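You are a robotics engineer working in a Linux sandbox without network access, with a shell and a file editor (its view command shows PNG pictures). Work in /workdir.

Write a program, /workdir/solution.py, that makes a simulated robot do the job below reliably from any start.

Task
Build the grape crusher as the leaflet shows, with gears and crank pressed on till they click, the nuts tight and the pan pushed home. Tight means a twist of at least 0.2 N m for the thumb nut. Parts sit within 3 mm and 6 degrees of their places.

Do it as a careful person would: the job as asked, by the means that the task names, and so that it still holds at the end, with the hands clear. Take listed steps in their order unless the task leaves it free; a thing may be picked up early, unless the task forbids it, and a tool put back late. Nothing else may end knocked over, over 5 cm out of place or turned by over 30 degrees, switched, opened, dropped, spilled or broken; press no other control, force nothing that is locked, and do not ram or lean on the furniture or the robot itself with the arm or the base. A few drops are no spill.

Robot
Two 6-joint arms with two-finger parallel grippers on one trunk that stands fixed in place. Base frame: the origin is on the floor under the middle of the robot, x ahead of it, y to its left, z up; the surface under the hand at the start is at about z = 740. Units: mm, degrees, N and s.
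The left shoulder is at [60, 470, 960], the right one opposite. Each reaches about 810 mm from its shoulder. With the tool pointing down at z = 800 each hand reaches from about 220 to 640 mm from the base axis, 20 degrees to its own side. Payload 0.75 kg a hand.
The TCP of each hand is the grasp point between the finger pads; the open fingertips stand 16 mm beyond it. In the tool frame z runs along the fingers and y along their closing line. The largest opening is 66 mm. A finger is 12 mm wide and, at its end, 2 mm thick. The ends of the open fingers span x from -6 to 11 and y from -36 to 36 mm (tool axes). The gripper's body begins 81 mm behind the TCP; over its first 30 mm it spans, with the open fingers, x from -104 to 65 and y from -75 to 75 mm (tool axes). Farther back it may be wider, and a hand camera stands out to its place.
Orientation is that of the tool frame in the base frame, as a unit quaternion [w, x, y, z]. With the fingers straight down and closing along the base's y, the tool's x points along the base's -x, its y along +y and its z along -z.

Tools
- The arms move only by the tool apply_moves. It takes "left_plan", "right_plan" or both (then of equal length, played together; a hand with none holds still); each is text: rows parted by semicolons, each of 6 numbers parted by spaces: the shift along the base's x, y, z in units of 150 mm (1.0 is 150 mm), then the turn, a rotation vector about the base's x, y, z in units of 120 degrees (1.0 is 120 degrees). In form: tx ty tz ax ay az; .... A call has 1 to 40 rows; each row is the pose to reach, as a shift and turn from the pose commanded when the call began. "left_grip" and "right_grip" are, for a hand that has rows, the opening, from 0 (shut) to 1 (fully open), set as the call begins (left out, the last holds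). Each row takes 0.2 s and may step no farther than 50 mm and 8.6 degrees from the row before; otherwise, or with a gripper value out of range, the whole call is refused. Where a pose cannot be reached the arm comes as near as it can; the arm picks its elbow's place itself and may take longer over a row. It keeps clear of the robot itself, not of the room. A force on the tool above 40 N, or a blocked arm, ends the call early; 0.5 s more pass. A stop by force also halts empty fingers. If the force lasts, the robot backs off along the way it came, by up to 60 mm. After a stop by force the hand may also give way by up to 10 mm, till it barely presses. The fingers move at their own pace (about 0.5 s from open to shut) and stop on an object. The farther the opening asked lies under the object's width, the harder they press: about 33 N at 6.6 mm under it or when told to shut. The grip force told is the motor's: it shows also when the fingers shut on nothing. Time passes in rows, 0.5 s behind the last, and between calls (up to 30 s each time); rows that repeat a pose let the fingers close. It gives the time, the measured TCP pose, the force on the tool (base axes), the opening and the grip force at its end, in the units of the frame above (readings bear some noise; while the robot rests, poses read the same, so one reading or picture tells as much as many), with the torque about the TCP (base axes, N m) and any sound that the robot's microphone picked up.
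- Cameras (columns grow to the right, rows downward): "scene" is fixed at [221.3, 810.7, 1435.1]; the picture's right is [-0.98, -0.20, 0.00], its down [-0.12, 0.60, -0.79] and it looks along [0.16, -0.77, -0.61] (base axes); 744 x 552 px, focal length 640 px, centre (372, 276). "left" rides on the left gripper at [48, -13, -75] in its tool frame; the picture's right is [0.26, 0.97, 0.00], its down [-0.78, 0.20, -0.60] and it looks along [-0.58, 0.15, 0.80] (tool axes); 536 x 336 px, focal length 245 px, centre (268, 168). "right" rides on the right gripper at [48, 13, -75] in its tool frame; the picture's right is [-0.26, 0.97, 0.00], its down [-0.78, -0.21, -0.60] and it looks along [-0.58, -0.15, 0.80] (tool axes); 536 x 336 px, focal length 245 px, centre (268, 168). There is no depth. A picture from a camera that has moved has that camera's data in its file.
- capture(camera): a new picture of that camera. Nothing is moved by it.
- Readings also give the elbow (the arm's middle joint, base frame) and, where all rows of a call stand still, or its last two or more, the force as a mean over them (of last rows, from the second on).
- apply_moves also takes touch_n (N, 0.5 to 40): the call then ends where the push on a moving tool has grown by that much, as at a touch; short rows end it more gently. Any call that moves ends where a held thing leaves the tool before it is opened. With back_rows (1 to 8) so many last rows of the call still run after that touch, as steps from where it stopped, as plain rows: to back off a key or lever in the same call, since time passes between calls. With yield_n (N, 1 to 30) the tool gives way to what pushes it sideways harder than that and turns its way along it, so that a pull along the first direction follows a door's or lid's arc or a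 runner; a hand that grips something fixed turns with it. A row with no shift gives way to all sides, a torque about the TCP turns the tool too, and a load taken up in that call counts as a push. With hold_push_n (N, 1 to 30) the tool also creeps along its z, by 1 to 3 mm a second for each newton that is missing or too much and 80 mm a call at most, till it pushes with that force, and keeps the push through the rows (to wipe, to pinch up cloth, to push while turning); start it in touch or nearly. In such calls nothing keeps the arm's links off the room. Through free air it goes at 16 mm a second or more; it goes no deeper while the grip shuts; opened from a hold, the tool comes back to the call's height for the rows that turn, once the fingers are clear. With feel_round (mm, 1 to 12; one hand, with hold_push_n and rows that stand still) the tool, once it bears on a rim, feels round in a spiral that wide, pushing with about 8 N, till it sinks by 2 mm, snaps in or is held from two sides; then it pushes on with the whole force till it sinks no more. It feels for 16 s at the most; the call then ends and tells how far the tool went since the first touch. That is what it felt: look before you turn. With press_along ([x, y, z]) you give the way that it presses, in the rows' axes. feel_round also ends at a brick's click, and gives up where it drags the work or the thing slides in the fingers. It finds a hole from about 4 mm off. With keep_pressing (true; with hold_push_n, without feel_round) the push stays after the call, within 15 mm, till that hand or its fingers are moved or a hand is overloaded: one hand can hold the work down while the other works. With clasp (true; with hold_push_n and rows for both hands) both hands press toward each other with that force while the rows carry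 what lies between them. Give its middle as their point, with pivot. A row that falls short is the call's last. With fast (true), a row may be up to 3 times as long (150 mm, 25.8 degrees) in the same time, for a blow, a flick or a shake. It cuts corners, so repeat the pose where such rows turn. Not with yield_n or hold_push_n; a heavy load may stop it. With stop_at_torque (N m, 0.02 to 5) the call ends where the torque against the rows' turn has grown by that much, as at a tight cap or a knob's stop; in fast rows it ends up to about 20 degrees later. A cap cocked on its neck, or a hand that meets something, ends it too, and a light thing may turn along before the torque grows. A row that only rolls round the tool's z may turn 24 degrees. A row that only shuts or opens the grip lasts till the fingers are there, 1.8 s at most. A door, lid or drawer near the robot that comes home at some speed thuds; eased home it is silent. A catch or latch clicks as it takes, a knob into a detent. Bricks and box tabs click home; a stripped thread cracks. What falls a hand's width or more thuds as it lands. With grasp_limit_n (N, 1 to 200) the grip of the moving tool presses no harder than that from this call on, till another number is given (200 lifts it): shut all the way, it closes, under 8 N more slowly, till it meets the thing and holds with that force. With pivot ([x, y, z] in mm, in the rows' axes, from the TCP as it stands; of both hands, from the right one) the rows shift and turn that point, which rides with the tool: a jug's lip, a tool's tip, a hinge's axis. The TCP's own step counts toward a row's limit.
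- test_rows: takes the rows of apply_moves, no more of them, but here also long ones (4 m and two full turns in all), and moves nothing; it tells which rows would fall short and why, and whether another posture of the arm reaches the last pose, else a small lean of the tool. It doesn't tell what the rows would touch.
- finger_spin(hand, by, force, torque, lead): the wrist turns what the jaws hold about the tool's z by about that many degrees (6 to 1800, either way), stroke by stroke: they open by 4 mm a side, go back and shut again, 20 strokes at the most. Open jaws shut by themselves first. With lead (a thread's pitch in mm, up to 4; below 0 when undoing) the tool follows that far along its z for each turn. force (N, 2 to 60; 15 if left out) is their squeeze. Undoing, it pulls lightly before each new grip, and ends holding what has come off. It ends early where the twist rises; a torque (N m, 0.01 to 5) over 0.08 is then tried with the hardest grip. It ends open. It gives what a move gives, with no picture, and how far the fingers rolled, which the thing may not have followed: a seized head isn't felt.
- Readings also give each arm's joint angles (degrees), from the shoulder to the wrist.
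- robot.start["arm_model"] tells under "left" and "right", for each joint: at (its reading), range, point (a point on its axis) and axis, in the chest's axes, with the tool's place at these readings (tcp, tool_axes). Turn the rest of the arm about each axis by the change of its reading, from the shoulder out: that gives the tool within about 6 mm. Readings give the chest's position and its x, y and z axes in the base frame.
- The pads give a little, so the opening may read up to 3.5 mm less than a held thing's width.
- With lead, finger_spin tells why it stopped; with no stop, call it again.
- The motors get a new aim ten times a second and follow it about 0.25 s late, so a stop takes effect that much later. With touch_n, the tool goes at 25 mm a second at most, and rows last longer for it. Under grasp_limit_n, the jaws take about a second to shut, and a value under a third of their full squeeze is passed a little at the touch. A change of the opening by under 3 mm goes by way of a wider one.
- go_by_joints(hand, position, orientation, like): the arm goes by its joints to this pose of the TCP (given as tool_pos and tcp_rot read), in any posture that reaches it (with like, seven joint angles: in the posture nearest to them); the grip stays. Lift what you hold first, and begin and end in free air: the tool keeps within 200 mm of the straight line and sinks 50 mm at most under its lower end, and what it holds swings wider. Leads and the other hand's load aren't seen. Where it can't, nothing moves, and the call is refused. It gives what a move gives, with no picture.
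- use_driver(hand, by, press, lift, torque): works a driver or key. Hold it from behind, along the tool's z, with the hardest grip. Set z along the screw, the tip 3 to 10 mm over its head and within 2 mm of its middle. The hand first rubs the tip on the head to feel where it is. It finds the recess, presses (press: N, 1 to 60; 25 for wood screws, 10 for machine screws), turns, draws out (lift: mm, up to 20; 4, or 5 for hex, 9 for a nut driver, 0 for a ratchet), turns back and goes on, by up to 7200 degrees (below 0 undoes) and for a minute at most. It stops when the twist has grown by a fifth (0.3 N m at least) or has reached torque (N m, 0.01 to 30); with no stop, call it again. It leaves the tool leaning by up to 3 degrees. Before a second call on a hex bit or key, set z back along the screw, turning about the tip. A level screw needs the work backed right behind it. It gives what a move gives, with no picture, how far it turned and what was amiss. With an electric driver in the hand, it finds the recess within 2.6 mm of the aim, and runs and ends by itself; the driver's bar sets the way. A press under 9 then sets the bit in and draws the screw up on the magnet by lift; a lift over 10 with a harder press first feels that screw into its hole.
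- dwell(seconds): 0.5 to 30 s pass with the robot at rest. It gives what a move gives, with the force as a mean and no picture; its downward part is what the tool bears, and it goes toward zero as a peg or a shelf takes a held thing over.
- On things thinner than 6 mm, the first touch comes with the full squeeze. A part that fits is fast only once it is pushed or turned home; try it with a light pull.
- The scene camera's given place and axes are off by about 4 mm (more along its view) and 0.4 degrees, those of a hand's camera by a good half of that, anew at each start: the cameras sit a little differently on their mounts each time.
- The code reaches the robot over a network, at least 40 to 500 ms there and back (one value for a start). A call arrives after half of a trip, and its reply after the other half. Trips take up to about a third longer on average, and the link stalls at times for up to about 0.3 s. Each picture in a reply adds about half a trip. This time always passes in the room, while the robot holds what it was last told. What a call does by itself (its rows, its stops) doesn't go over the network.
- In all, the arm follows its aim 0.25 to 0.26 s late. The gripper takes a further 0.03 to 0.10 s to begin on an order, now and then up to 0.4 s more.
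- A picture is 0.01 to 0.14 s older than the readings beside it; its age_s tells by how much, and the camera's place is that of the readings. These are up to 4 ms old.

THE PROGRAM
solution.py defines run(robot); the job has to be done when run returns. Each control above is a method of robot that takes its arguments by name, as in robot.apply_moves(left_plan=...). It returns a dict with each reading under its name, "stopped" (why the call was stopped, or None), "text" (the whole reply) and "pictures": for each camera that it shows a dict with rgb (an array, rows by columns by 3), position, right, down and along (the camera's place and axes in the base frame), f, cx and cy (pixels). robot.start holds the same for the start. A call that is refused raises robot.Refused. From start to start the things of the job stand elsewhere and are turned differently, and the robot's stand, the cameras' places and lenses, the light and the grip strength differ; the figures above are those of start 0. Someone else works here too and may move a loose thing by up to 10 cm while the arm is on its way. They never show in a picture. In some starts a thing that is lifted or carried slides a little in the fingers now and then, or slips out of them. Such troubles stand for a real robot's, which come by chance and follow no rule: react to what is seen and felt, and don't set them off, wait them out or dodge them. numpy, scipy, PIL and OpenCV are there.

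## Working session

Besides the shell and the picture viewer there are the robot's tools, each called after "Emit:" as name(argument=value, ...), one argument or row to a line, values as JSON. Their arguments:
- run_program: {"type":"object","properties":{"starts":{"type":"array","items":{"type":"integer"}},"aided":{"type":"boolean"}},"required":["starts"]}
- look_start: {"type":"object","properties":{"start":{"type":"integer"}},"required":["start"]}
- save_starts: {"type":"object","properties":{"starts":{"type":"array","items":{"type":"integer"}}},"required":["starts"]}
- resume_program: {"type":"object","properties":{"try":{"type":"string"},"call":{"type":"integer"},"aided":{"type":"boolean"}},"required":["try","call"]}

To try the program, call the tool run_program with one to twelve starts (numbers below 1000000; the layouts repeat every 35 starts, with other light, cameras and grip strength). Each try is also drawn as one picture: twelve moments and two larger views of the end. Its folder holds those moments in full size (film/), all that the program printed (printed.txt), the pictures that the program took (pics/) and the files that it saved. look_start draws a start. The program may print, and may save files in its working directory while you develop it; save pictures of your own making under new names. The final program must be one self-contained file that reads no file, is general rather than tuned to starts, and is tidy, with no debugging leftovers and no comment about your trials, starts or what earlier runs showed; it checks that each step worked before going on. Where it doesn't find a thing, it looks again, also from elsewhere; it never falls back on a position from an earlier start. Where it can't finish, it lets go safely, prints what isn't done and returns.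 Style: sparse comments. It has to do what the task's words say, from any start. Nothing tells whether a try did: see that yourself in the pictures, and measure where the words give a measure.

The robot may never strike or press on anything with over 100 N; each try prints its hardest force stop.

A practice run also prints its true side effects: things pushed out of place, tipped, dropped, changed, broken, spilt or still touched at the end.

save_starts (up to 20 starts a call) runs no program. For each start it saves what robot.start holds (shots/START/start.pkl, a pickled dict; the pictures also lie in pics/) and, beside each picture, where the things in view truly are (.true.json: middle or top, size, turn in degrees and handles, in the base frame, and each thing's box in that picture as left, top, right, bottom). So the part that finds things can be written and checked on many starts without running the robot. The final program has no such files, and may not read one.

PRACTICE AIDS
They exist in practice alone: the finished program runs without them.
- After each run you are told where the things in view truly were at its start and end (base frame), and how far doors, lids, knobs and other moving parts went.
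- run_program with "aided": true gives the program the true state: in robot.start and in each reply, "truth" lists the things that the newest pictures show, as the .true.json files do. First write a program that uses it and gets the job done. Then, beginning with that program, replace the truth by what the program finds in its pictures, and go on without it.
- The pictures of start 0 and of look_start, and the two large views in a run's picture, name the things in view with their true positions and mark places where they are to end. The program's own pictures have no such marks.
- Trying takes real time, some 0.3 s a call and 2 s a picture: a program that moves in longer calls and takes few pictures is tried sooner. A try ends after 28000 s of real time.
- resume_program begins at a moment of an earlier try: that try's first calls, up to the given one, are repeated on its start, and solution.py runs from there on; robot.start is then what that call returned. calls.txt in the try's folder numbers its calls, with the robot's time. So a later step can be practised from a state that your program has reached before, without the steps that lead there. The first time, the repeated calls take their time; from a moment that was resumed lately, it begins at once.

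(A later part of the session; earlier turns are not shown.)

```bash
cd /workdir; cat src/f_arm.py src/g_room.py
```

```text
# ---------------------------------------------------------------- moving an arm

class Link:
    """The robot's controls and its latest readings."""

    def __init__(self, robot):
        self.robot, self.last, self.arms, self.clicks = robot, robot.start, {}, 0

    def call(self, name, **options):
        reply = getattr(self.robot, name)(**options)
        self.clicks += sum('click' in line or 'snap' in line for line in reply['text'].splitlines() if line.startswith('heard'))
        if 'left_tool_pos' in reply:
            self.last = reply
            for arm in self.arms.values():
                arm.read()
        return reply


class Arm:
    """One arm. Each joint rests within a band of friction round its command; the bands are learnt as it moves."""

    def __init__(self, link, h, cal):
        self.link, self.h, self.cal = link, h, cal
        self.held, self.inside, self.adrift = None, None, False
        self.read()
        self.aim, self.opening = self.q.copy(), 66.0
        self.lags = np.c_[np.zeros(6), [0, 1.8, 0.9, 0.2, 0.3, 0], np.ones(6)]
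        self.vague = np.tile(np.diag([0.15, 0.4, 0.15]) ** 2, (6, 1, 1))
        self.dice = np.random.default_rng(0)

    def read(self):
        r, h = self.link.last, self.h
        w, x, y, z = r[h + '_tcp_rot']
        T = pose(Rotation.from_quat([x, y, z, w]).as_matrix(), r[h + '_tool_pos'])
        q = np.delete(np.array(r[h + '_joint angles'], float), 2)
        weight = np.repeat([1 / 0.04, 1 / 0.12], 3)
        J = jacobian(h, q) * weight[:, None]
        self.q = q + np.linalg.solve(J.T @ J + np.eye(6) / 0.08 ** 2, J.T @ (gap(T, fk(h, q)) * weight))
        self.force, self.torque = np.array(r[h + '_force']), np.array(r[h + '_wrist_torque'])
        self.width = r[h + '_gripper_width']

    @property
    def T(self):
        return self.cal.tool(self.h, self.q)

    def joints(self, T):
        return self.cal.joints(self.h, T)

    def terms(self, q, way):
        lever = leverage(self.h, q)
        band = [0.35, 0.1, 0.15, 0.13, 0.13, 0.2] + np.abs(lever) * [0, 1, 0.4, 0, 0, 0]
        return np.c_[np.ones(6), lever, -band * way]

    def band(self, q):
        """The middle and the half width of the band, as reading minus command."""
        parts = self.terms(q, -1) * self.lags
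        return parts[:, 0] + parts[:, 1], np.maximum(parts[:, 2], 0.02)

    def unsure(self, by):
        self.vague[:, 0, 0] = np.minimum(self.vague[:, 0, 0] + np.square(by), np.maximum(self.vague[:, 0, 0], max(np.max(by), 0.2) ** 2))

    def set_posture(self, q):
        """Goes to these joint commands, whatever the wrist's posture is now."""
        T = fk(self.h, q)
        x, y, z, w = Rotation.from_matrix(T[:3, :3]).as_quat().tolist()
        self.link.call('go_by_joints', hand=self.h, position=T[:3, 3].tolist(), orientation=[w, x, y, z], like=np.insert(q, 2, 0).tolist())
        self.aim, self.adrift = q.copy(), False

    def send(self, aims, grip=None, free=True, **options):
        """Plays joint commands as rows; returns why it stopped early, or None."""
        before = self.q
        if grip is not None:
            options[self.h + '_grip'], self.opening = float(np.clip(grip / 66, 0, 1)), grip
        rest = list(aims)
        while rest:
            start = fk(self.h, self.aim)
            rows = np.array(list(itertools.takewhile(lambda d: norm(d[:3]) < 160, (gap(fk(self.h, q), start) for q in rest[:40]))))
            options[self.h + '_plan'] = '; '.join(' '.join('%.6f' % v for v in np.r_[d[3:] / 150, d[:3] / 120]) for d in rows)
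            reply = self.link.call('apply_moves', **options)
            self.aim, rest = rest[len(rows) - 1].copy(), rest[len(rows):]
            self.unsure(0.04 + 0.001 * min(norm(rows[-1, 3:]), 100) + (norm(rows[-1, :3]) > 1e-4) * np.array([0.05, 0.08, 0.15, 0.2, 0.2, 0.2]))
            if reply['stopped']:
                self.aim = self.q.copy()
                self.unsure(0.8)
                return reply['stopped']
            if 'out of reach' in reply['text']:
                self.set_posture(self.q)
                return 'out of reach'
        if free:
            self.learn(before, aims)
        return None

    def learn(self, before, aims):
        """Corrects the bands by where the joints came to rest."""
        middle, half = self.band(self.q)
        q, way, last = before, np.zeros(6), aims[-1]
        for aim in aims:
            new = np.clip(q, aim + middle - half, aim + middle + half)
            dragged = np.abs(new - q) > 0.01
            q, way, last = new, np.where(dragged, np.sign(new - q), way), np.where(dragged, aim, last)
        went = self.q - before
        moving = np.abs(went) > 0.11
        way = np.where((way == 0) & moving, np.sign(went), way)
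        for j, f in enumerate(self.terms(self.q, way)):
            surprise = self.q[j] - last[j] - f @ self.lags[j]
            if way[j] and (moving[j] or surprise * way[j] < 0):
                gain = self.vague[j] @ f / (f @ self.vague[j] @ f + 0.1 ** 2)
                self.lags[j] += gain * surprise
                self.vague[j] -= np.outer(gain, f @ self.vague[j])

    def rows(self, marks, step):
        """Cuts a path through joint commands into rows of at most step mm."""
        out, last = [], self.aim
        for q in marks:
            size = np.abs(q - last).max()
            probe = [fk(self.h, last + (q - last) * t) for t in np.linspace(0, 1, 2 + int(size / 15))]
            gaps = np.array([gap(a, b) for a, b in zip(probe[1:], probe)]) * (len(probe) - 1)
            turn, shift = np.linalg.norm(gaps.reshape(-1, 2, 3), axis=2).max(0)
            n = max(1, math.ceil(max(shift / step, turn / 8, size / 14)))
            out += [last + (q - last) * (i + 1) / n for i in range(n)]
            last = q
        return out

    def follow(self, path, step=45.0, force=0 * Z, **options):
        """Moves the joints through the path, each command leading its joint across the band and by a force to push with."""
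        last, marks = self.q, []
        for n, q in enumerate(path):
            way, size = np.clip((q - last) / 0.05, -1, 1), np.abs(q - last).max()
            shares = ([0.4 / size] if n == 0 and size > 1 else []) + [1 - d / size for d in (2.5, 0.6) if n == len(path) - 1 and size > 2 * d]
            for share in shares + [1]:
                via = last + (q - last) * share
                middle, half = self.band(via)
                marks.append(via - middle + half * way + self.lead(via, force))
            last = q
        return self.send(self.rows(marks, step), **options)

    def line(self, T, pace=10.0, start=None):
        """The joints along the straight way to T."""
        start = self.T if start is None else start
        d = gap(T, start)
        n = max(1, math.ceil(max(norm(d[3:]) / pace, norm(d[:3]) / (pace / 2))))
        path = [self.joints(moved(start, d * i / n)) for i in range(n + 1)]
        if np.abs(np.diff(path, axis=0)).max() > 60:
            raise Trouble('the wrist would have to flip')
        return path[1:]

    def shift(self, to, point=(0, 0, 0), along=Z, pace=3.0, start=None, **options):
        """Brings a point of the tool straight to a place by rows without a turn, which the arm follows best.

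        Each row is the one that misses least over draws of the bands; a miss along one way counts less."""
        q = self.q if start is None else start
        first = self.cal.tool(self.h, q)
        origin, command, aim, aims = put(first, point), fk(self.h, self.aim), self.aim, []
        draws = self.lags + np.einsum('jab,njb->nja', np.linalg.cholesky(self.vague), self.dice.normal(size=(16, 6, 3)))
        low, high = ((self.terms(q, way) * draws).sum(2) for way in (1, -1))
        low, high, Q = np.minimum(low, q - aim + 0.03), np.maximum(high, q - aim - 0.03), np.tile(q, (16, 1))
        W = np.diag([0.3] * 3 + [1.0] * 3)
        W[3:, 3:] -= 0.65 * np.outer(along, along)
        n = max(1, math.ceil(norm(to - origin) / pace))
        for i in range(n):
            T, J, K = self.cal.tool(self.h, q), jacobian(self.h, q), np.linalg.inv(jacobian(self.h, aim))[:, 3:]
            J[3:] += np.cross(J[:3].T, T[:3, :3] @ point).T * math.pi / 180
            need = np.r_[gap(first, T)[:3], origin + (to - origin) * (i + 1) / n - put(T, point)]
            best = need[3:]
            for size in (9, 4, 1.5, 0.6, 0.2):
                U = best + self.dice.normal(size=(300, 3)) * size * (np.arange(300) > 0)[:, None]
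                A = (aim + U @ K.T)[:, None]
                miss = ((np.clip(Q, A + low, A + high) - q) @ J.T - need) @ W
                best = U[((miss ** 2).sum(2).mean(1) + 0.0005 * ((U - need[3:]) ** 2).sum(1)).argmin()]
            m = max(1, math.ceil(norm(best) / (pace + 2)))
            aims += [ik(self.h, shifted(command, best * (k + 1) / m)) for k in range(m)]
            command, aim = shifted(command, best), aims[-1]
            if not np.isfinite(aim).all():
                raise Trouble('a pose is out of reach')
            Q = np.clip(Q, aim + low, aim + high)
            q = Q.mean(0)
        self.meant = q
        return self.send(aims, **options)

    def settle(self, T, point, within, along, tries, askew=1.3):
        """Corrects in small steps till a point of the tool is where the pose T has it, less exactly along one way."""
        for n in range(tries):
            miss, turned = put(T, point) - put(self.T, point), n == 0 and norm(gap(T, self.T)[:3]) > askew
            if norm(miss - 0.7 * along * (miss @ along)) < within and not turned:
                return
            if self.follow([self.joints(T)]) if turned else self.shift(put(T, point), point, along):
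                return

    def slide(self, T, point, way, within=0.7, reach=8.0):
        """Moves along a way to a pose till the tool is there or is held up; returns how much of the way is left."""
        def left():
            return (put(T, point) - put(self.T, point)) @ way

        self.shift(put(T, point) - way * max(left() - 4.5, 0), point, way, free=False)
        before = np.inf
        while within < left() < before - 1.2:
            before = left()
            if self.follow(self.line(shifted(T, way * min(reach - before, 2.5))), 10, free=False):
                break
        return left()

    def lead(self, q, force, point=TIP):
        """How far the commands must be ahead of the joints for a point of the tool to push with a force."""
        T, axes, points = chain(self.h, q)
        return np.cross(axes, put(T, point) - points) @ force / 1000 / STIFFNESS

    def push(self, force, point, way, rest=3, **options):
        """Leans with a force on what a point of the tool touches, ready to follow it along a way."""
        middle, half = self.band(self.q)
        rate = np.linalg.solve(jacobian(self.h, self.q), np.r_[0, 0, 0, way])
        aim = self.q - middle + half * np.clip(rate / 0.02, -1, 1) + self.lead(self.q, force, point)
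        return self.send(self.rows([aim], 10) + [aim] * rest, free=False, **options)

    def relax(self):
        return self.send(self.rows([self.q - self.band(self.q)[0]], 20), free=False)

    def grip(self, width, rows=1, **options):
        return self.send([self.aim] * rows, grip=width, free=False, **options)


# ---------------------------------------------------------------- the work place

def hand_shapes(h):
    blade = FINGER.solids[0].copy()
    blade[:4] = [(x, y, 16) for x in (9.5, -4) for y in (0, 2)]
    body = [box(-18, 18, -75, 75, -98, -73), box(-24, 24, -26, 26, -130, -98), box(-36, 36, -36, 36, -235, -125),
            prism([(-104, -88), (-62, -100), (-20, -115), (-20, -140), (-108, -122)], 1, -23, 23),
            put(nominal_mount(h), box(-9, 9, -9, 9, -19, -1))]
    return Shape([blade] + FINGER.solids[1:], 3), Shape(body, 7)


HANDS = {h: hand_shapes(h) for h in SIDE}
TRUNK = Shape([box(-300, 175, -610, 610, 740, 840)] + [cyl(2, shoulder(h) * [1, 1, 0], r, 840, z, 12) for h in SIDE for r, z in ((115, 860), (88, 1030))], 60)
WALL = -645.0
PARKED = np.array([-12, -42, 130, 0, 85, 0.0])
ON_BOARDS = {'short roller': ('roller board', at(0, 0, 36)), 'long roller': ('roller board', at(0, -70, 36)),
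             'yellow gear': ('roller board', at(42.5, -136.1, 55.3)), 'red gear': ('roller board', at(42.5, -200.1, 55.3)),
             'crank': ('hopper board', at(12.6, 0, 80.5))}


class Thing:
    """Something on the table; its pose is kept relative to a fixture if it has an anchor."""

    def __init__(self, cal, kind, shape, local, anchor=None, state='fixed'):
        self.cal, self.kind, self.shape, self.local, self.anchor, self.state = cal, kind, shape, local, anchor, state
        self.way, self.sure, self.failures = 25 * Z, False, 0

    @property
    def T(self):
        return self.cal.fixture(self.anchor) @ self.local if self.anchor else self.local

    def put_at(self, T, anchor=None):
        self.anchor, self.local = anchor, inv(self.cal.fixture(anchor)) @ T if anchor else T


def leaning(azimuth, tilt, roll):
    """The tool's axes when it points down, tilted toward an azimuth."""
    return rot(rot(Z, azimuth) @ -Y, tilt) @ rot(Z, azimuth + roll) @ DOWN


class Bench:
    """What stands where, and how the hands get about and look."""

    def __init__(self, robot):
        self.link, self.cal, self.things, self.wall = Link(robot), Calibration(), [], -600.0
        self.lost_at, self.stocked = np.array([450, 0, TABLE]), False
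        self.arms = self.link.arms = {h: Arm(self.link, h, self.cal) for h in SIDE}

    def add(self, kind, shape, local, anchor=None, state='fixed'):
        self.things.append(Thing(self.cal, kind, shape, local, anchor, state))
        return self.things[-1]

    def around(self, *skip):
        return [(t.shape, t.T) for t in self.things if t.state != 'held' and t not in skip]

    def ground(self, P):
        """The height of the table or the board under each point."""
        z = np.full(np.shape(P)[:-1], TABLE)
        for t in self.things:
            if t.kind.endswith('board'):
                Q = put(inv(t.T), P)[..., :2]
                z[((Q > t.shape.low[:2]) & (Q < t.shape.high[:2])).all(-1)] = TABLE + 10.5
        return z

    def gap_to(self, shape, T, others, enough):
        low = put(T, shape.V).min(0)
        enough = min(enough, low[2] - TABLE, low[1] - self.wall)
        return apart_all(shape, T, others + [(TRUNK, np.eye(4))] * bool(low[0] < 200), enough)

    def room(self, h, T, width, others, enough=8.0):
        """The free space round a hand; its body needs more of it than its fingers."""
        finger, body = HANDS[h]
        enough = self.gap_to(body, T, others, enough + 4) - 4
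        for L in jaws(width):
            enough = self.gap_to(finger, T @ L, others, enough)
        return enough

    def hand_parts(self, h, T, width):
        finger, body = HANDS[h]
        return [(body, T)] + [(finger, T @ L) for L in jaws(width)]

    def park(self, arm):
        if np.abs(arm.q - PARKED).max() > 8:
            self.route(arm, PARKED)

    def travel(self, arm, goal, opening=None):
        """Parks the other arm, then goes to a pose."""
        self.park(self.other(arm))
        self.route(arm, arm.joints(goal), opening)

    def other(self, arm):
        return next(a for a in self.arms.values() if a is not arm)

    def in_way_of(self, arm):
        """The other hand and what it holds."""
        mate = self.other(arm)
        return self.hand_parts(mate.h, mate.T, mate.width) + ([(mate.held.shape, mate.T @ mate.hold)] if mate.held else [])

    def route(self, arm, goal, opening=None):
        """Goes to joint angles by a way that is clear of everything known."""
        def room(q):
            T = self.cal.tool(arm.h, q)
            free = self.room(arm.h, T, max(arm.width, opening or 0), others, 16) if chain(arm.h, q)[2][2, 1] > self.wall + 50 else -99
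            return T[:3, 3], self.gap_to(arm.held.shape, T @ arm.hold, others, free) if arm.held else free

        def lifts(q):
            T, found = self.cal.tool(arm.h, q), [[]]
            home, back = unit((shoulder(arm.h) - T[:3, 3]) * [1, 1, 0]), -T[:3, 2]
            for d in (60 * back, 50 * Z, 60 * Z + 50 * back, 120 * Z, 130 * Z + 50 * back, 210 * Z + 40 * back, 30 * Z - 45 * X, 90 * Z - 50 * X, 100 * Z + 60 * home):
                via = self.cal.roughly(arm.h, shifted(T, d))
                if np.isfinite(strain(via)) and np.abs(via - q).max() < 70:
                    found.append([via])
            return found

        def clear(a, b, wanted, slope):
            key = id(a), id(b), wanted
            if key not in known:
                n = 2 + int(np.abs(b - a).max() / 2.5)
                rooms = (room(a + (b - a) * (k + 1) / n) for k in sorted(range(n), key=lambda k: (k + 1) % 4))
                known[key] = all(free >= min(wanted, *(r - 1.5 + slope * norm(p - end) for end, r in ends)) for p, free in rooms)
            return known[key]

        if arm.adrift:
            arm.set_posture(arm.q)
        others, known = self.around() + self.in_way_of(arm), {}
        ends, high = [room(arm.q), room(goal)], np.array([(arm.q[0] + goal[0]) / 2, -25, 95, 0, 80, (arm.q[5] + goal[5]) / 2])
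        routes = [[arm.q] + a + middle + b + [goal] for a, b, middle in itertools.product(lifts(arm.q), lifts(goal), ([], [high]))]
        routes.sort(key=lambda r: np.abs(np.diff(r, axis=0) * [1, 1, 1, 0.5, 0.5, 0.3]).max(1).sum() + 3 * len(r))
        for wanted, slope, step in ((15, 0.2, 30 if arm.held else 45), (12, 0.06, 20), (7, 0.02, 15)):
            for marks in routes:
                legs = list(zip(marks, marks[1:]))
                if all(clear(a, b, wanted, slope) for a, b in legs[-1:] + legs[:-1]):
                    stop = arm.follow(marks[1:], step, grip=opening)
                    if stop:
                        raise Trouble('the %s arm was stopped on its way: %s' % (arm.h, stop))
                    return
        raise Trouble('the %s arm finds no free way' % arm.h)

    # ------------------------------------------------------------ looking

    def view_of(self, arm, picture):
        view = View(picture)
        view.hand, view.q, view.T = arm.h, arm.q.copy(), self.cal.camera(arm.h, arm.q)
        view.set_fingers(arm.T, arm.width)
        return view

    def snap(self, arm, calibrate=True):
        view = self.view_of(arm, self.link.call('capture', camera=arm.h)['pictures'][arm.h])
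        if calibrate and not arm.held:
            self.calibrate(view)
        return view

    def refresh(self, *views):
        for view in views:
            view.place(self.cal.camera(view.hand, view.q))

    def calibrate(self, view, names=tuple(FIXTURES)):
        """Fits the fixtures that a view shows, and learns from them."""
        taken = False
        for thing in self.things:
            if thing.kind in names:
                self.refresh(view)
                T, doubt = self.cal.expect(view, thing.kind)
                others = self.around(thing)
                sight = Sight(view, thing.shape, T, others)
                if len(sight.i) > 40 and sight.lines(T)[3].sum() > 250:
                    slack = spread(0.12, 0.3) if thing.kind == 'frame' else spread(0.4, 1.5)
                    fit = locate(view, thing.shape, T, doubt, others, slack)
                    if not (fit.support > 0.6 and fit.strain < 30) and self.stocked and fit.size > 900:
                        wide = locate(view, thing.shape, T, doubt + spread([0, 0, 3], [15, 15, 0]), others, slack)
                        if wide.support > max(0.72, fit.support + 0.1 * (fit.strain < 30)) and wide.strain < 20:
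                            self.cal.loosen(thing.kind, 15, 3)
                            fit = wide
                    if fit.support > 0.6 and fit.strain < 30:
                        self.cal.add(view, thing.kind, fit)
                        taken = True
        self.refresh(view)
        return taken

    def viewpoints(self, h, point, distance):
        """Tool poses that show a point over the fingertips, with their joints and what they cost."""
        x, y, _ = point - shoulder(h)
        outward = math.degrees(math.atan2(y, x))
        R = [leaning(outward + a, tilt, roll) for tilt in (0, 18, 34, 50) for a in ((-70, -35, 0, 35, 70) if tilt else (0,))
             for roll in range(-135, 181, 45)]
        spot = self.cal.mount(h)[:3, 3] + unit([-0.29, -0.06 * SIDE[h], 1]) * distance
        T = np.array([pose(r, point - r @ spot) for r in R])
        q = self.cal.roughly(h, T)
        return T, q, strain(q) + np.abs((q - self.arms[h].q) * [1, 1, 1, 0.6, 0.6, 0.5]).max(1) / 90

    def look_at(self, point, distance, arms=None, unlike=(), skip=(), slope=55, size=12):
        """Takes a picture of a point, from another side than the views that it shall be unlike."""
        others, options = self.around(*skip), []
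        rim = point + np.array([[0, 0, 0], [1, 0, 0], [-1, 0, 0], [0, 1, 0], [0, -1, 0]]) * size
        for arm in arms or self.arms.values():
            for T, q, cost in zip(*self.viewpoints(arm.h, point, distance)):
                if np.isfinite(cost):
                    eye = put(T, self.cal.mount(arm.h)[:3, 3])
                    cost += ((angle(point - eye, -Z) - 90 + slope) / 25) ** 2
                    cost += sum(3 * max(1 - angle(point - eye, point - v.eye) / 40, 0) for v in unlike)
                    options.append((cost, arm, T, eye))
        best = None
        for cost, arm, T, eye in sorted(options, key=lambda o: o[0]):
            if best and cost > best[0]:
                break
            if self.room(arm.h, T, 66, self.around(), 20) > 14:
                cost += 4 * np.any([shape.hides(put(inv(U), eye), put(inv(U), rim)) for shape, U in others] or [[False]], 0).mean()
                if not best or cost < best[0]:
                    best = cost, arm, T
        if not best:
            raise Trouble('no hand can look at a place')
        _, arm, T = best
        self.travel(arm, T, None if arm.held else 66)
        return self.snap(arm)
```

```bash
cd /workdir; cat src/h_find.py src/i_loose.py
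```

```text
# ---------------------------------------------------------------- finding things

CELLS = np.array([(x, y, TABLE + 12) for x in range(260, 780, 25) for y in range(-660, 530, 25) if math.hypot(x - 60, abs(y) - 470) < 750])
GRID = np.stack(np.mgrid[240:860:3, -700:620:3], -1).astype(float)


def footprints(votes, half, yaws, rim, count):
    """The scores and poses of the rectangles on the grid that hold the most votes against a rim round them."""
    n = int((norm(half) + rim) / 3) + 1
    scores = []
    for yaw in yaws:
        out = (np.abs(np.stack(np.mgrid[-n:n + 1, -n:n + 1] * 3.0, -1) @ rot(Z, yaw)[:2, :2]) - half).max(2)
        inside, outside = out < 0, (out > rim / 3) & (out < rim)
        scores.append(cv2.filter2D(votes, -1, inside / inside.sum() - outside / max(outside.sum(), 1), borderType=cv2.BORDER_CONSTANT))
    best, yaw, found = np.max(scores, 0), np.argmax(scores, 0), []
    for _ in range(count):
        k = np.unravel_index(best.argmax(), best.shape)
        found.append((best[k], pose(rot(Z, yaws[yaw[k]]), [*GRID[k], TABLE])))
        best[(np.abs((GRID - GRID[k]) @ found[-1][1][:2, :2]) < half + 7).all(2)] = -9
    return found


class Finder(Bench):
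    """Finds the fixtures and the loose parts."""

    def begin(self):
        for h, arm in self.arms.items():
            fit_fingers(self.view_of(arm, self.link.last['pictures'][h]), self.cal, arm.width)
        for arm in self.arms.values():
            arm.set_posture(arm.q)
        self.views, self.wood = [], {}
        self.find_frame()
        self.find_leaflet()
        self.survey(self.views)
        self.find_boards()

    def find_frame(self):
        for h, y in (('left', -20), ('right', -80), ('left', 150), ('right', -250)):
            view = self.look_at(np.array([480, y, TABLE + 50]), 380, [self.arms[h]], slope=35)
            r, g, b = np.moveaxis(view.img, 2, 0)
            pixels = np.stack(np.meshgrid(np.arange(view.w), np.arange(view.h)), -1)
            green = (g > 1.15 * r + 3) & (g > 1.1 * b + 3) & view.free & (view.on_plane(pixels, TABLE + 50)[..., 0] < 700)
            n, labels, stats, middles = cv2.connectedComponentsWithStats(cv2.morphologyEx(green.astype(np.uint8), cv2.MORPH_CLOSE, disc(2)))
            if n < 2 or stats[1:, 4].max() < 2500:
                continue
            middle = view.on_plane(middles[1 + stats[1:, 4].argmax()], TABLE + 50)
            T = at(middle[0], middle[1], TABLE)
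            for _ in range(4):
                T = shifted(T, middle - view.on_plane(pixels[view.cover([(FRAME, T)]) & view.free].mean(0), TABLE + 50))
            self.cal.base['frame'] = T
            self.frame = self.add('frame', FRAME, np.eye(4), 'frame')
            if self.calibrate(view):
                break
            self.things.remove(self.frame)
        else:
            raise Trouble('the frame is not found')
        self.wall = self.frame.T[1, 3] + WALL
        self.leaflet = self.add('leaflet', LEAFLET, at(170, 0, 0), 'frame')
        self.views.append(view)
        for arm in sorted(self.arms.values(), key=lambda a: a.h != h):
            views = [view] if arm.h == h else []
            while len(views) < 3:
                views.append(self.look_at(put(self.frame.T, [0, 0, 80]), 360 - 55 * len(views), [arm], views, [self.frame]))
                self.views.append(views[-1])

    def survey(self, views):
        """Takes pictures till the whole table has been in sight."""
        need = np.ones(len(CELLS))
        for view in views:
            need[self.shown(view)] *= 0.3
        for arm in sorted(self.arms.values(), key=lambda a: -np.abs(a.q - PARKED).max()):
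            mine = CELLS[:, 1] * SIDE[arm.h] < self.frame.T[1, 3] * SIDE[arm.h] + 40
            points = CELLS[mine][arm.dice.permutation(mine.sum())[:30]]
            T, q = (np.concatenate(a) for a in zip(*(self.viewpoints(arm.h, p, 330)[:2] for p in points)))
            keep = np.isfinite(strain(q)) & (T[:, 2, 3] > TABLE + 190)
            T, q = T[keep], q[keep]
            model = [v for v in self.views if v.hand == arm.h][0]
            eyes = T @ self.cal.mount(arm.h)
            sees = np.array([self.shown(model, E, False) for E in eyes])
            for _ in range(9):
                effort = 1.5 + strain(q) + np.abs((q - arm.q) * [1, 1, 1, 0.6, 0.6, 0.5]).max(1) / 60
                top = [k for k in np.argsort(-(sees @ (need * mine)) / effort)[:30] if self.room(arm.h, T[k], 66, self.around(), 30) > 25]
                for k in top:
                    sees[k] = self.shown(model, eyes[k])
                k = max(top, key=lambda k: sees[k] @ (need * mine) / effort[k], default=None)
                if k is None or sees[k] @ (need * mine) < 6:
                    break
                self.travel(arm, T[k], None if arm.held else 66)
                views.append(self.snap(arm))
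                need[self.shown(views[-1])] *= 0.1
                sees[k] = False
        return views

    def shown(self, view, eye=None, hiding=True):
        """Which cells of the table a view shows well, or would show from another place."""
        eye = view.T if eye is None else eye
        Q = put(inv(eye), CELLS)
        far = np.linalg.norm(Q, axis=1)
        ok = view.clear(view.pixel(Q * [1.06, 1.1, 1])) & view.clear(view.pixel(Q)) & (Q[:, 2] > 50) & (Q[:, 2] < 390) & (eye[2, 3] - TABLE > 0.5 * far)
        for shape, T in self.around() if hiding else ():
            ok[ok] = ~shape.hides(put(inv(T), eye[:3, 3]), put(inv(T), CELLS[ok] + Z * 6))
        return ok

    def mosaic(self, views, z, hidden, paint):
        """The table from above at a height, from what paint makes of each view; it fades to zero where it was not seen."""
        total, colour = np.zeros(GRID.shape[:2]), 0
        for view in views:
            Q = put(inv(view.T), np.dstack([GRID, z + 0 * total]))
            uv, far = view.pixel(Q), np.linalg.norm(Q, axis=2)
            weight = view.clear(uv, view.free & ~view.cover(hidden, 2)) * (Q[..., 2] > 50) * ((view.eye[2] - TABLE) / far) ** 3 * (300 / far) ** 2
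            colour += view.sample(uv, paint(view).astype(np.float32)) * weight
            total += weight
        return colour / (total + 0.02)

    def tints(self, view):
        """Lightness, blueness and purpleness against the table's wood."""
        if view.hand not in self.wood:
            seen = np.vstack([v.sample(v.project(CELLS[None, self.shown(v)]))[0] for v in self.views if v.hand == view.hand and self.shown(v).any()])
            r, g, b = seen.T
            seen = seen[(r > 1.2 * b) & (r > 1.08 * g) & (2.2 * b > g)]
            self.wood[view.hand] = np.median(seen[seen[:, 1] > np.percentile(seen[:, 1], 55)], 0)
        if 'tints' not in view.maps:
            r, g, b = np.moveaxis(np.log((view.img + 6) / (self.wood[view.hand] + 6)), 2, 0)
            view.maps['tints'] = g, b - r, r + b - 2 * g
        return view.maps['tints']

    def find_leaflet(self):
        others, T, doubt = self.around(self.leaflet), self.frame.T @ at(198, 0, 0), spread([0.3, 0.3, 3], [20, 30, 2])
        views = sorted(self.views, key=lambda v: -Sight(v, LEAFLET, T, others).share)[:3]
        guesses = [locate(v, LEAFLET, T @ pose(rot(Z, a)), doubt, others).T for v in views for a in (-5, 0, 5)]
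        fit = max((Fit(LEAFLET, views, U, doubt, (5, 4, 3, 2, 1.4, 1), others) for U in guesses), key=lambda f: f.support)
        if fit.support > 0.6:
            self.leaflet.put_at(fit.T, 'frame')

    def find_boards(self):
        def brown(view):
            _, blue, purple = self.tints(view)
            return np.clip((purple - 0.13) / 0.07, -1, 1) * (blue < 0.22) * (purple > -0.25)

        votes = self.mosaic(self.views, TABLE + 10, self.around(), brown)
        for name, side in (('roller board', -1), ('hopper board', 1)):
            shape = FIXTURES[name]
            mine = (GRID[..., 1] - self.frame.T[1, 3]) * side > 0
            score, T = footprints(votes * mine, (shape.high - shape.mid)[:2], range(-16, 17), 0, 1)[0]
            if score < 0.3:
                raise Trouble('the %s is not found' % name)
            self.cal.base[name] = T @ at(*-shape.mid[:2], 0)
            self.add(name, shape, np.eye(4), name)
        for kind, (board, local) in ON_BOARDS.items():
            thing = self.add(kind, SHAPES[kind], local, board, 'loose')
            thing.way = 28 * Z if kind.endswith('roller') else 2 * Z - 26 * thing.T[:3, 0]
        for view in sorted(self.views, key=lambda v: -v.eye[2]):
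            self.calibrate(view, ('roller board', 'hopper board'))
        self.refresh(*self.views)


# ---------------------------------------------------------------- the loose parts

COUNT = {'hopper': 1, 'pan': 1, 'bar': 2, 'nut': 4, 'block': 4}
ALIKE = [('hopper',), ('pan',), ('bar',), ('nut', 'block')]
NEAR = {'hopper': 270, 'pan': 240, 'bar': 225, 'nut': 150, 'block': 150}
SIDES_UP = {'hopper': [(Z, 180)], 'pan': [(Z, 360)], 'bar': [(Z, 180), (-Z, 180), (X, 360)],
            'block': [(Z, 180), (-Z, 180), (X, 360), (Y, 360)], 'nut': [(Z, 1), (-Z, 1), (X, 360), (unit([-5, 0, 6.4]), 360)]}
OUTLINE = {'hopper': 1000, 'pan': 650, 'bar': 820, 'block': 190, 'nut': 140}
FOOT = {'hopper': ((57, 90), 30), 'pan': ((50, 45), 30), 'bar': ((7, 88), 14), 'nut': ((11, 11), 18), 'block': ((11, 11), 18)}


def ramp(v, a, b):
    return np.clip((v - a) / (b - a), 0, 1)


def likeness(kind, light, blue, purple):
    """How much a colour is like that of a kind of part."""
    if kind == 'nut':
        return ramp(purple, -0.1, -0.35)
    if kind == 'block':
        return ramp(blue, 0.1, 0.3) * ramp(light, -0.9, -0.5)
    if kind == 'bar':
        return ramp(blue, 0.05, 0.25) * ramp(light, -0.3, -0.7)
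    return ramp(blue, 0.08, 0.25)


class Seeker(Finder):
    """Finds the loose parts and how they lie."""

    def laid(self, shape, R, place):
        """The pose of a shape let down on what is under a place."""
        T = pose(R, np.r_[place[:2], 0] - R @ shape.mid)
        P = put(T, shape.dots)
        return shifted(T, Z * (self.ground(P) - P[:, 2]).max())

    def merit(self, kind, fit):
        """How well a fit's edges and colours agree with its views."""
        inside, outside = [[0]], [[0]]
        for sight in fit.sights:
            view = sight.view
            if len(sight.i) > 8:
                mask = view.cover([(sight.shape, fit.T)]).astype(np.uint8)
                like = likeness(kind, *self.tints(view))
                inside.append(like[(mask > 0) & view.free])
                outside.append(like[(cv2.dilate(mask, disc(5)) > cv2.dilate(mask, disc(1))) & view.free])
        usual = sum(OUTLINE[kind] * s.view.f / norm(s.view.eye - fit.T[:3, 3]) * s.share for s in fit.sights) + 20
        fit.colour = np.concatenate(inside).mean() - np.concatenate(outside).mean()
        P = put(fit.T, SHAPES[kind].dots)
        afloat = abs((P[:, 2] - self.ground(P)).min())
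        return (fit.support - 0.4) * math.sqrt(fit.size / usual) + 0.3 * fit.colour - 0.015 * np.clip(afloat - 2, 0, 8)

    def lying(self, kind, views, place, others, reach=9, yaws=None, keep=6, thorough=True):
        """Fits a part that lies near a place; yaws is a footprint's heading, if that is known."""
        shape, guesses = SHAPES[kind], []
        for up, period in SIDES_UP[kind]:
            headings = np.arange(0, period, 15 if shape.radius < 30 else 6)
            if yaws is not None:
                headings = [yaws + a + b for a in range(0, period, 180) for b in (-3, 0, 3)]
            guesses += [self.laid(shape, rot(Z, a) @ onto(up, Z), place) for a in headings]
        fit = self.best(kind, views, guesses, reach, others, keep)
        level = np.ptp(self.ground(fit.T[:3, 3] + ring(2, 0, shape.radius + 4))) == 0
        if thorough and shape.radius < 30 and fit.support > 0.4 and (fit.support < 0.7 or not level):
            n = 110 if kind == 'block' else 220
            z, a = 1 - (2 * np.arange(n) + 1) / n, np.arange(n) * 2.39996
            ups = np.c_[np.sqrt(1 - z * z) * np.cos(a), np.sqrt(1 - z * z) * np.sin(a), z]
            turns = [onto(Z, up) @ rot(Z, a) for up in ups for a in range(0, 180 if kind == 'block' else 1, 20)]
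            other = self.best(kind, views, [self.laid(shape, R, fit.T[:3, 3]) for R in turns], 7.5, others, 16)
            fit = other if other.merit > fit.merit + 0.02 else fit
        return fit

    def best(self, kind, views, guesses, reach, others, keep):
        shape = SHAPES[kind]
        scale = np.mean([v.f / norm(v.eye - guesses[0][:3, 3]) for v in views])
        blur = 3 if shape.radius > 30 else 2 if scale > 1.2 else 1
        steps = np.arange(-reach, reach + 0.1, reach / math.ceil(reach * scale / blur / 1.3))
        guesses = rank(shape, views, guesses, lattice(steps, steps, [-6, -3, 0, 3]), blur, others)[:keep]
        sigmas = (5, 4, 3, 2.4, 2, 1.4, 1, 0.8, 0.8) if blur == 3 else (2.4, 2, 1.4, 1.4, 1, 1, 0.8, 0.8, 0.8)
        fits = [Fit(shape, views, T, spread([5, 2, 5] if kind == 'bar' else 10, 4, T[:3, :3]), sigmas, others) for T in guesses]
        for fit in fits:
            fit.kind, fit.merit = kind, self.merit(kind, fit)
        return max(fits, key=lambda f: f.merit)

    def spot(self, kinds, views, count):
        """The likeliest parts of some kinds in some views, among what no known thing explains."""
        def paint(view):
            like = np.max([likeness(k, *self.tints(view)) for k in kinds], 0)
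            return like if len(kinds) == 1 else 0.6 * like + 0.5 * cv2.GaussianBlur(view.edge_power()[0], (0, 0), 1.5)

        def cloth(view):
            _, blue, purple = self.tints(view)
            return (blue > 0.6) | (purple < -0.25)

        kind, others, z = kinds[0], self.around(), self.ground(np.dstack([GRID, GRID[..., 0]])) + 10
        hidden = [(t.shape, t.T) for t in self.things if t.state != 'held' and not t.kind.endswith('board')]
        votes = self.mosaic(views, z, hidden, paint) * (GRID[..., 0] > self.frame.T[0, 3] - 250) * (GRID[..., 1] > self.wall)
        if len(kinds) > 1:
            patches = cv2.morphologyEx((self.mosaic(views, z, hidden, cloth) > 0.35).astype(np.uint8), cv2.MORPH_CLOSE, disc(7))
            votes *= 1 - 0.8 * cv2.dilate(cv2.erode(patches, disc(8)), disc(18))
        half, rim = FOOT[kind]
        yaws, fits = {'bar': range(0, 180, 3), 'nut': [0]}.get(kind, range(0, 180, 10)), []
        for score, T in footprints(votes, np.array(half), yaws, rim, count):
            T = self.laid(SHAPES[kind], T[:3, :3], T[:3, 3])
            clear = {v: Sight(v, SHAPES[kind], T, others).share * (v.eye[2] - TABLE) / norm(v.eye - T[:3, 3]) ** 2 for v in views}
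            good = [v for v in sorted(views, key=lambda v: -clear[v])[:3] if clear[v] > 0.4 * max(clear.values())]
            if score > 0.12 and good:
                reach, yaw = {'bar': 24, 'pan': 30, 'hopper': 24}.get(kind, 7), rvec(T[:3, :3])[2] if kind == 'bar' else None
                fit = max((self.lying(k, good, put(T, SHAPES[kind].mid), others, reach, yaw, 4, False) for k in kinds), key=lambda f: f.merit)
                fits.append((fit.merit + 0.4 * score, fit))
        return [fit for _, fit in sorted(fits, key=lambda f: -f[0])]

    def inspect(self, kinds, T, thing=None):
        """Takes two close looks at a place and fits the part that lies there, if one does."""
        shape, views = SHAPES[kinds[0]], []
        middle = put(T, shape.mid)
        for _ in range(2):
            views.append(self.look_at(middle, NEAR[kinds[0]], None, views, [thing], 60, min(shape.radius, 45)))
        self.refresh(*views)
        reach = {'bar': 36, 'pan': 24, 'hopper': 20}.get(kinds[0], 12)
        fit = max((self.lying(k, views, middle, self.around(thing), reach) for k in kinds), key=lambda f: f.merit)
        if fit.merit < 0.5 and fit.support > 0.5:
            views.append(self.look_at(put(fit.T, shape.mid), NEAR[kinds[0]], None, views, [thing], 45, min(shape.radius, 45)))
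            fit = max((self.lying(k, views, put(fit.T, shape.mid), self.around(thing), reach) for k in kinds), key=lambda f: f.merit)
        return fit if fit.merit > (0.3 if fit.kind == 'bar' else 0.42) and fit.support > 0.55 else None

    def missing(self, kinds):
        return [k for k in kinds for _ in range(COUNT[k] - sum(t.kind == k for t in self.things))]

    def gather(self, views):
        """Adds the missing parts that these views show; a doubtful one gets a closer look."""
        def known(fit):
            return any(t.kind in COUNT and norm(t.T[:3, 3] - fit.T[:3, 3]) < 16 for t in self.things if t.state != 'held')

        for kinds in ALIKE:
            for fit in self.spot(kinds, views, 2 * len(self.missing(kinds)) + 4) if self.missing(kinds) else ():
                if self.missing(kinds) and fit.merit > 0.1 and not known(fit):
                    if fit.merit < 0.5 or fit.kind not in self.missing(kinds):
                        fit = self.inspect(kinds, fit.T)
                    if fit and fit.kind in self.missing(kinds) and not known(fit):
                        self.add(fit.kind, SHAPES[fit.kind], fit.T, None, 'loose')

    def recover(self, place):
        """Looks for missing parts round a place, then all over the table."""
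        place, views = np.r_[place[:2], TABLE + 10], []
        for attempt in range(5):
            if not self.missing(COUNT):
                return
            if attempt < 3:
                views.append(self.look_at(place, 330, None, views, (), 68, 70))
            self.gather(views if attempt < 3 else self.survey([]))
        if self.missing(COUNT):
            raise Trouble('not found: ' + ', '.join(self.missing(COUNT)))

    def take_stock(self):
        self.begin()
        self.gather(self.views)
        for _ in range(2):
            if self.missing(COUNT):
                self.gather(self.survey([]))
        self.leaflet.put_at(self.leaflet.T)
        self.stocked = True
```

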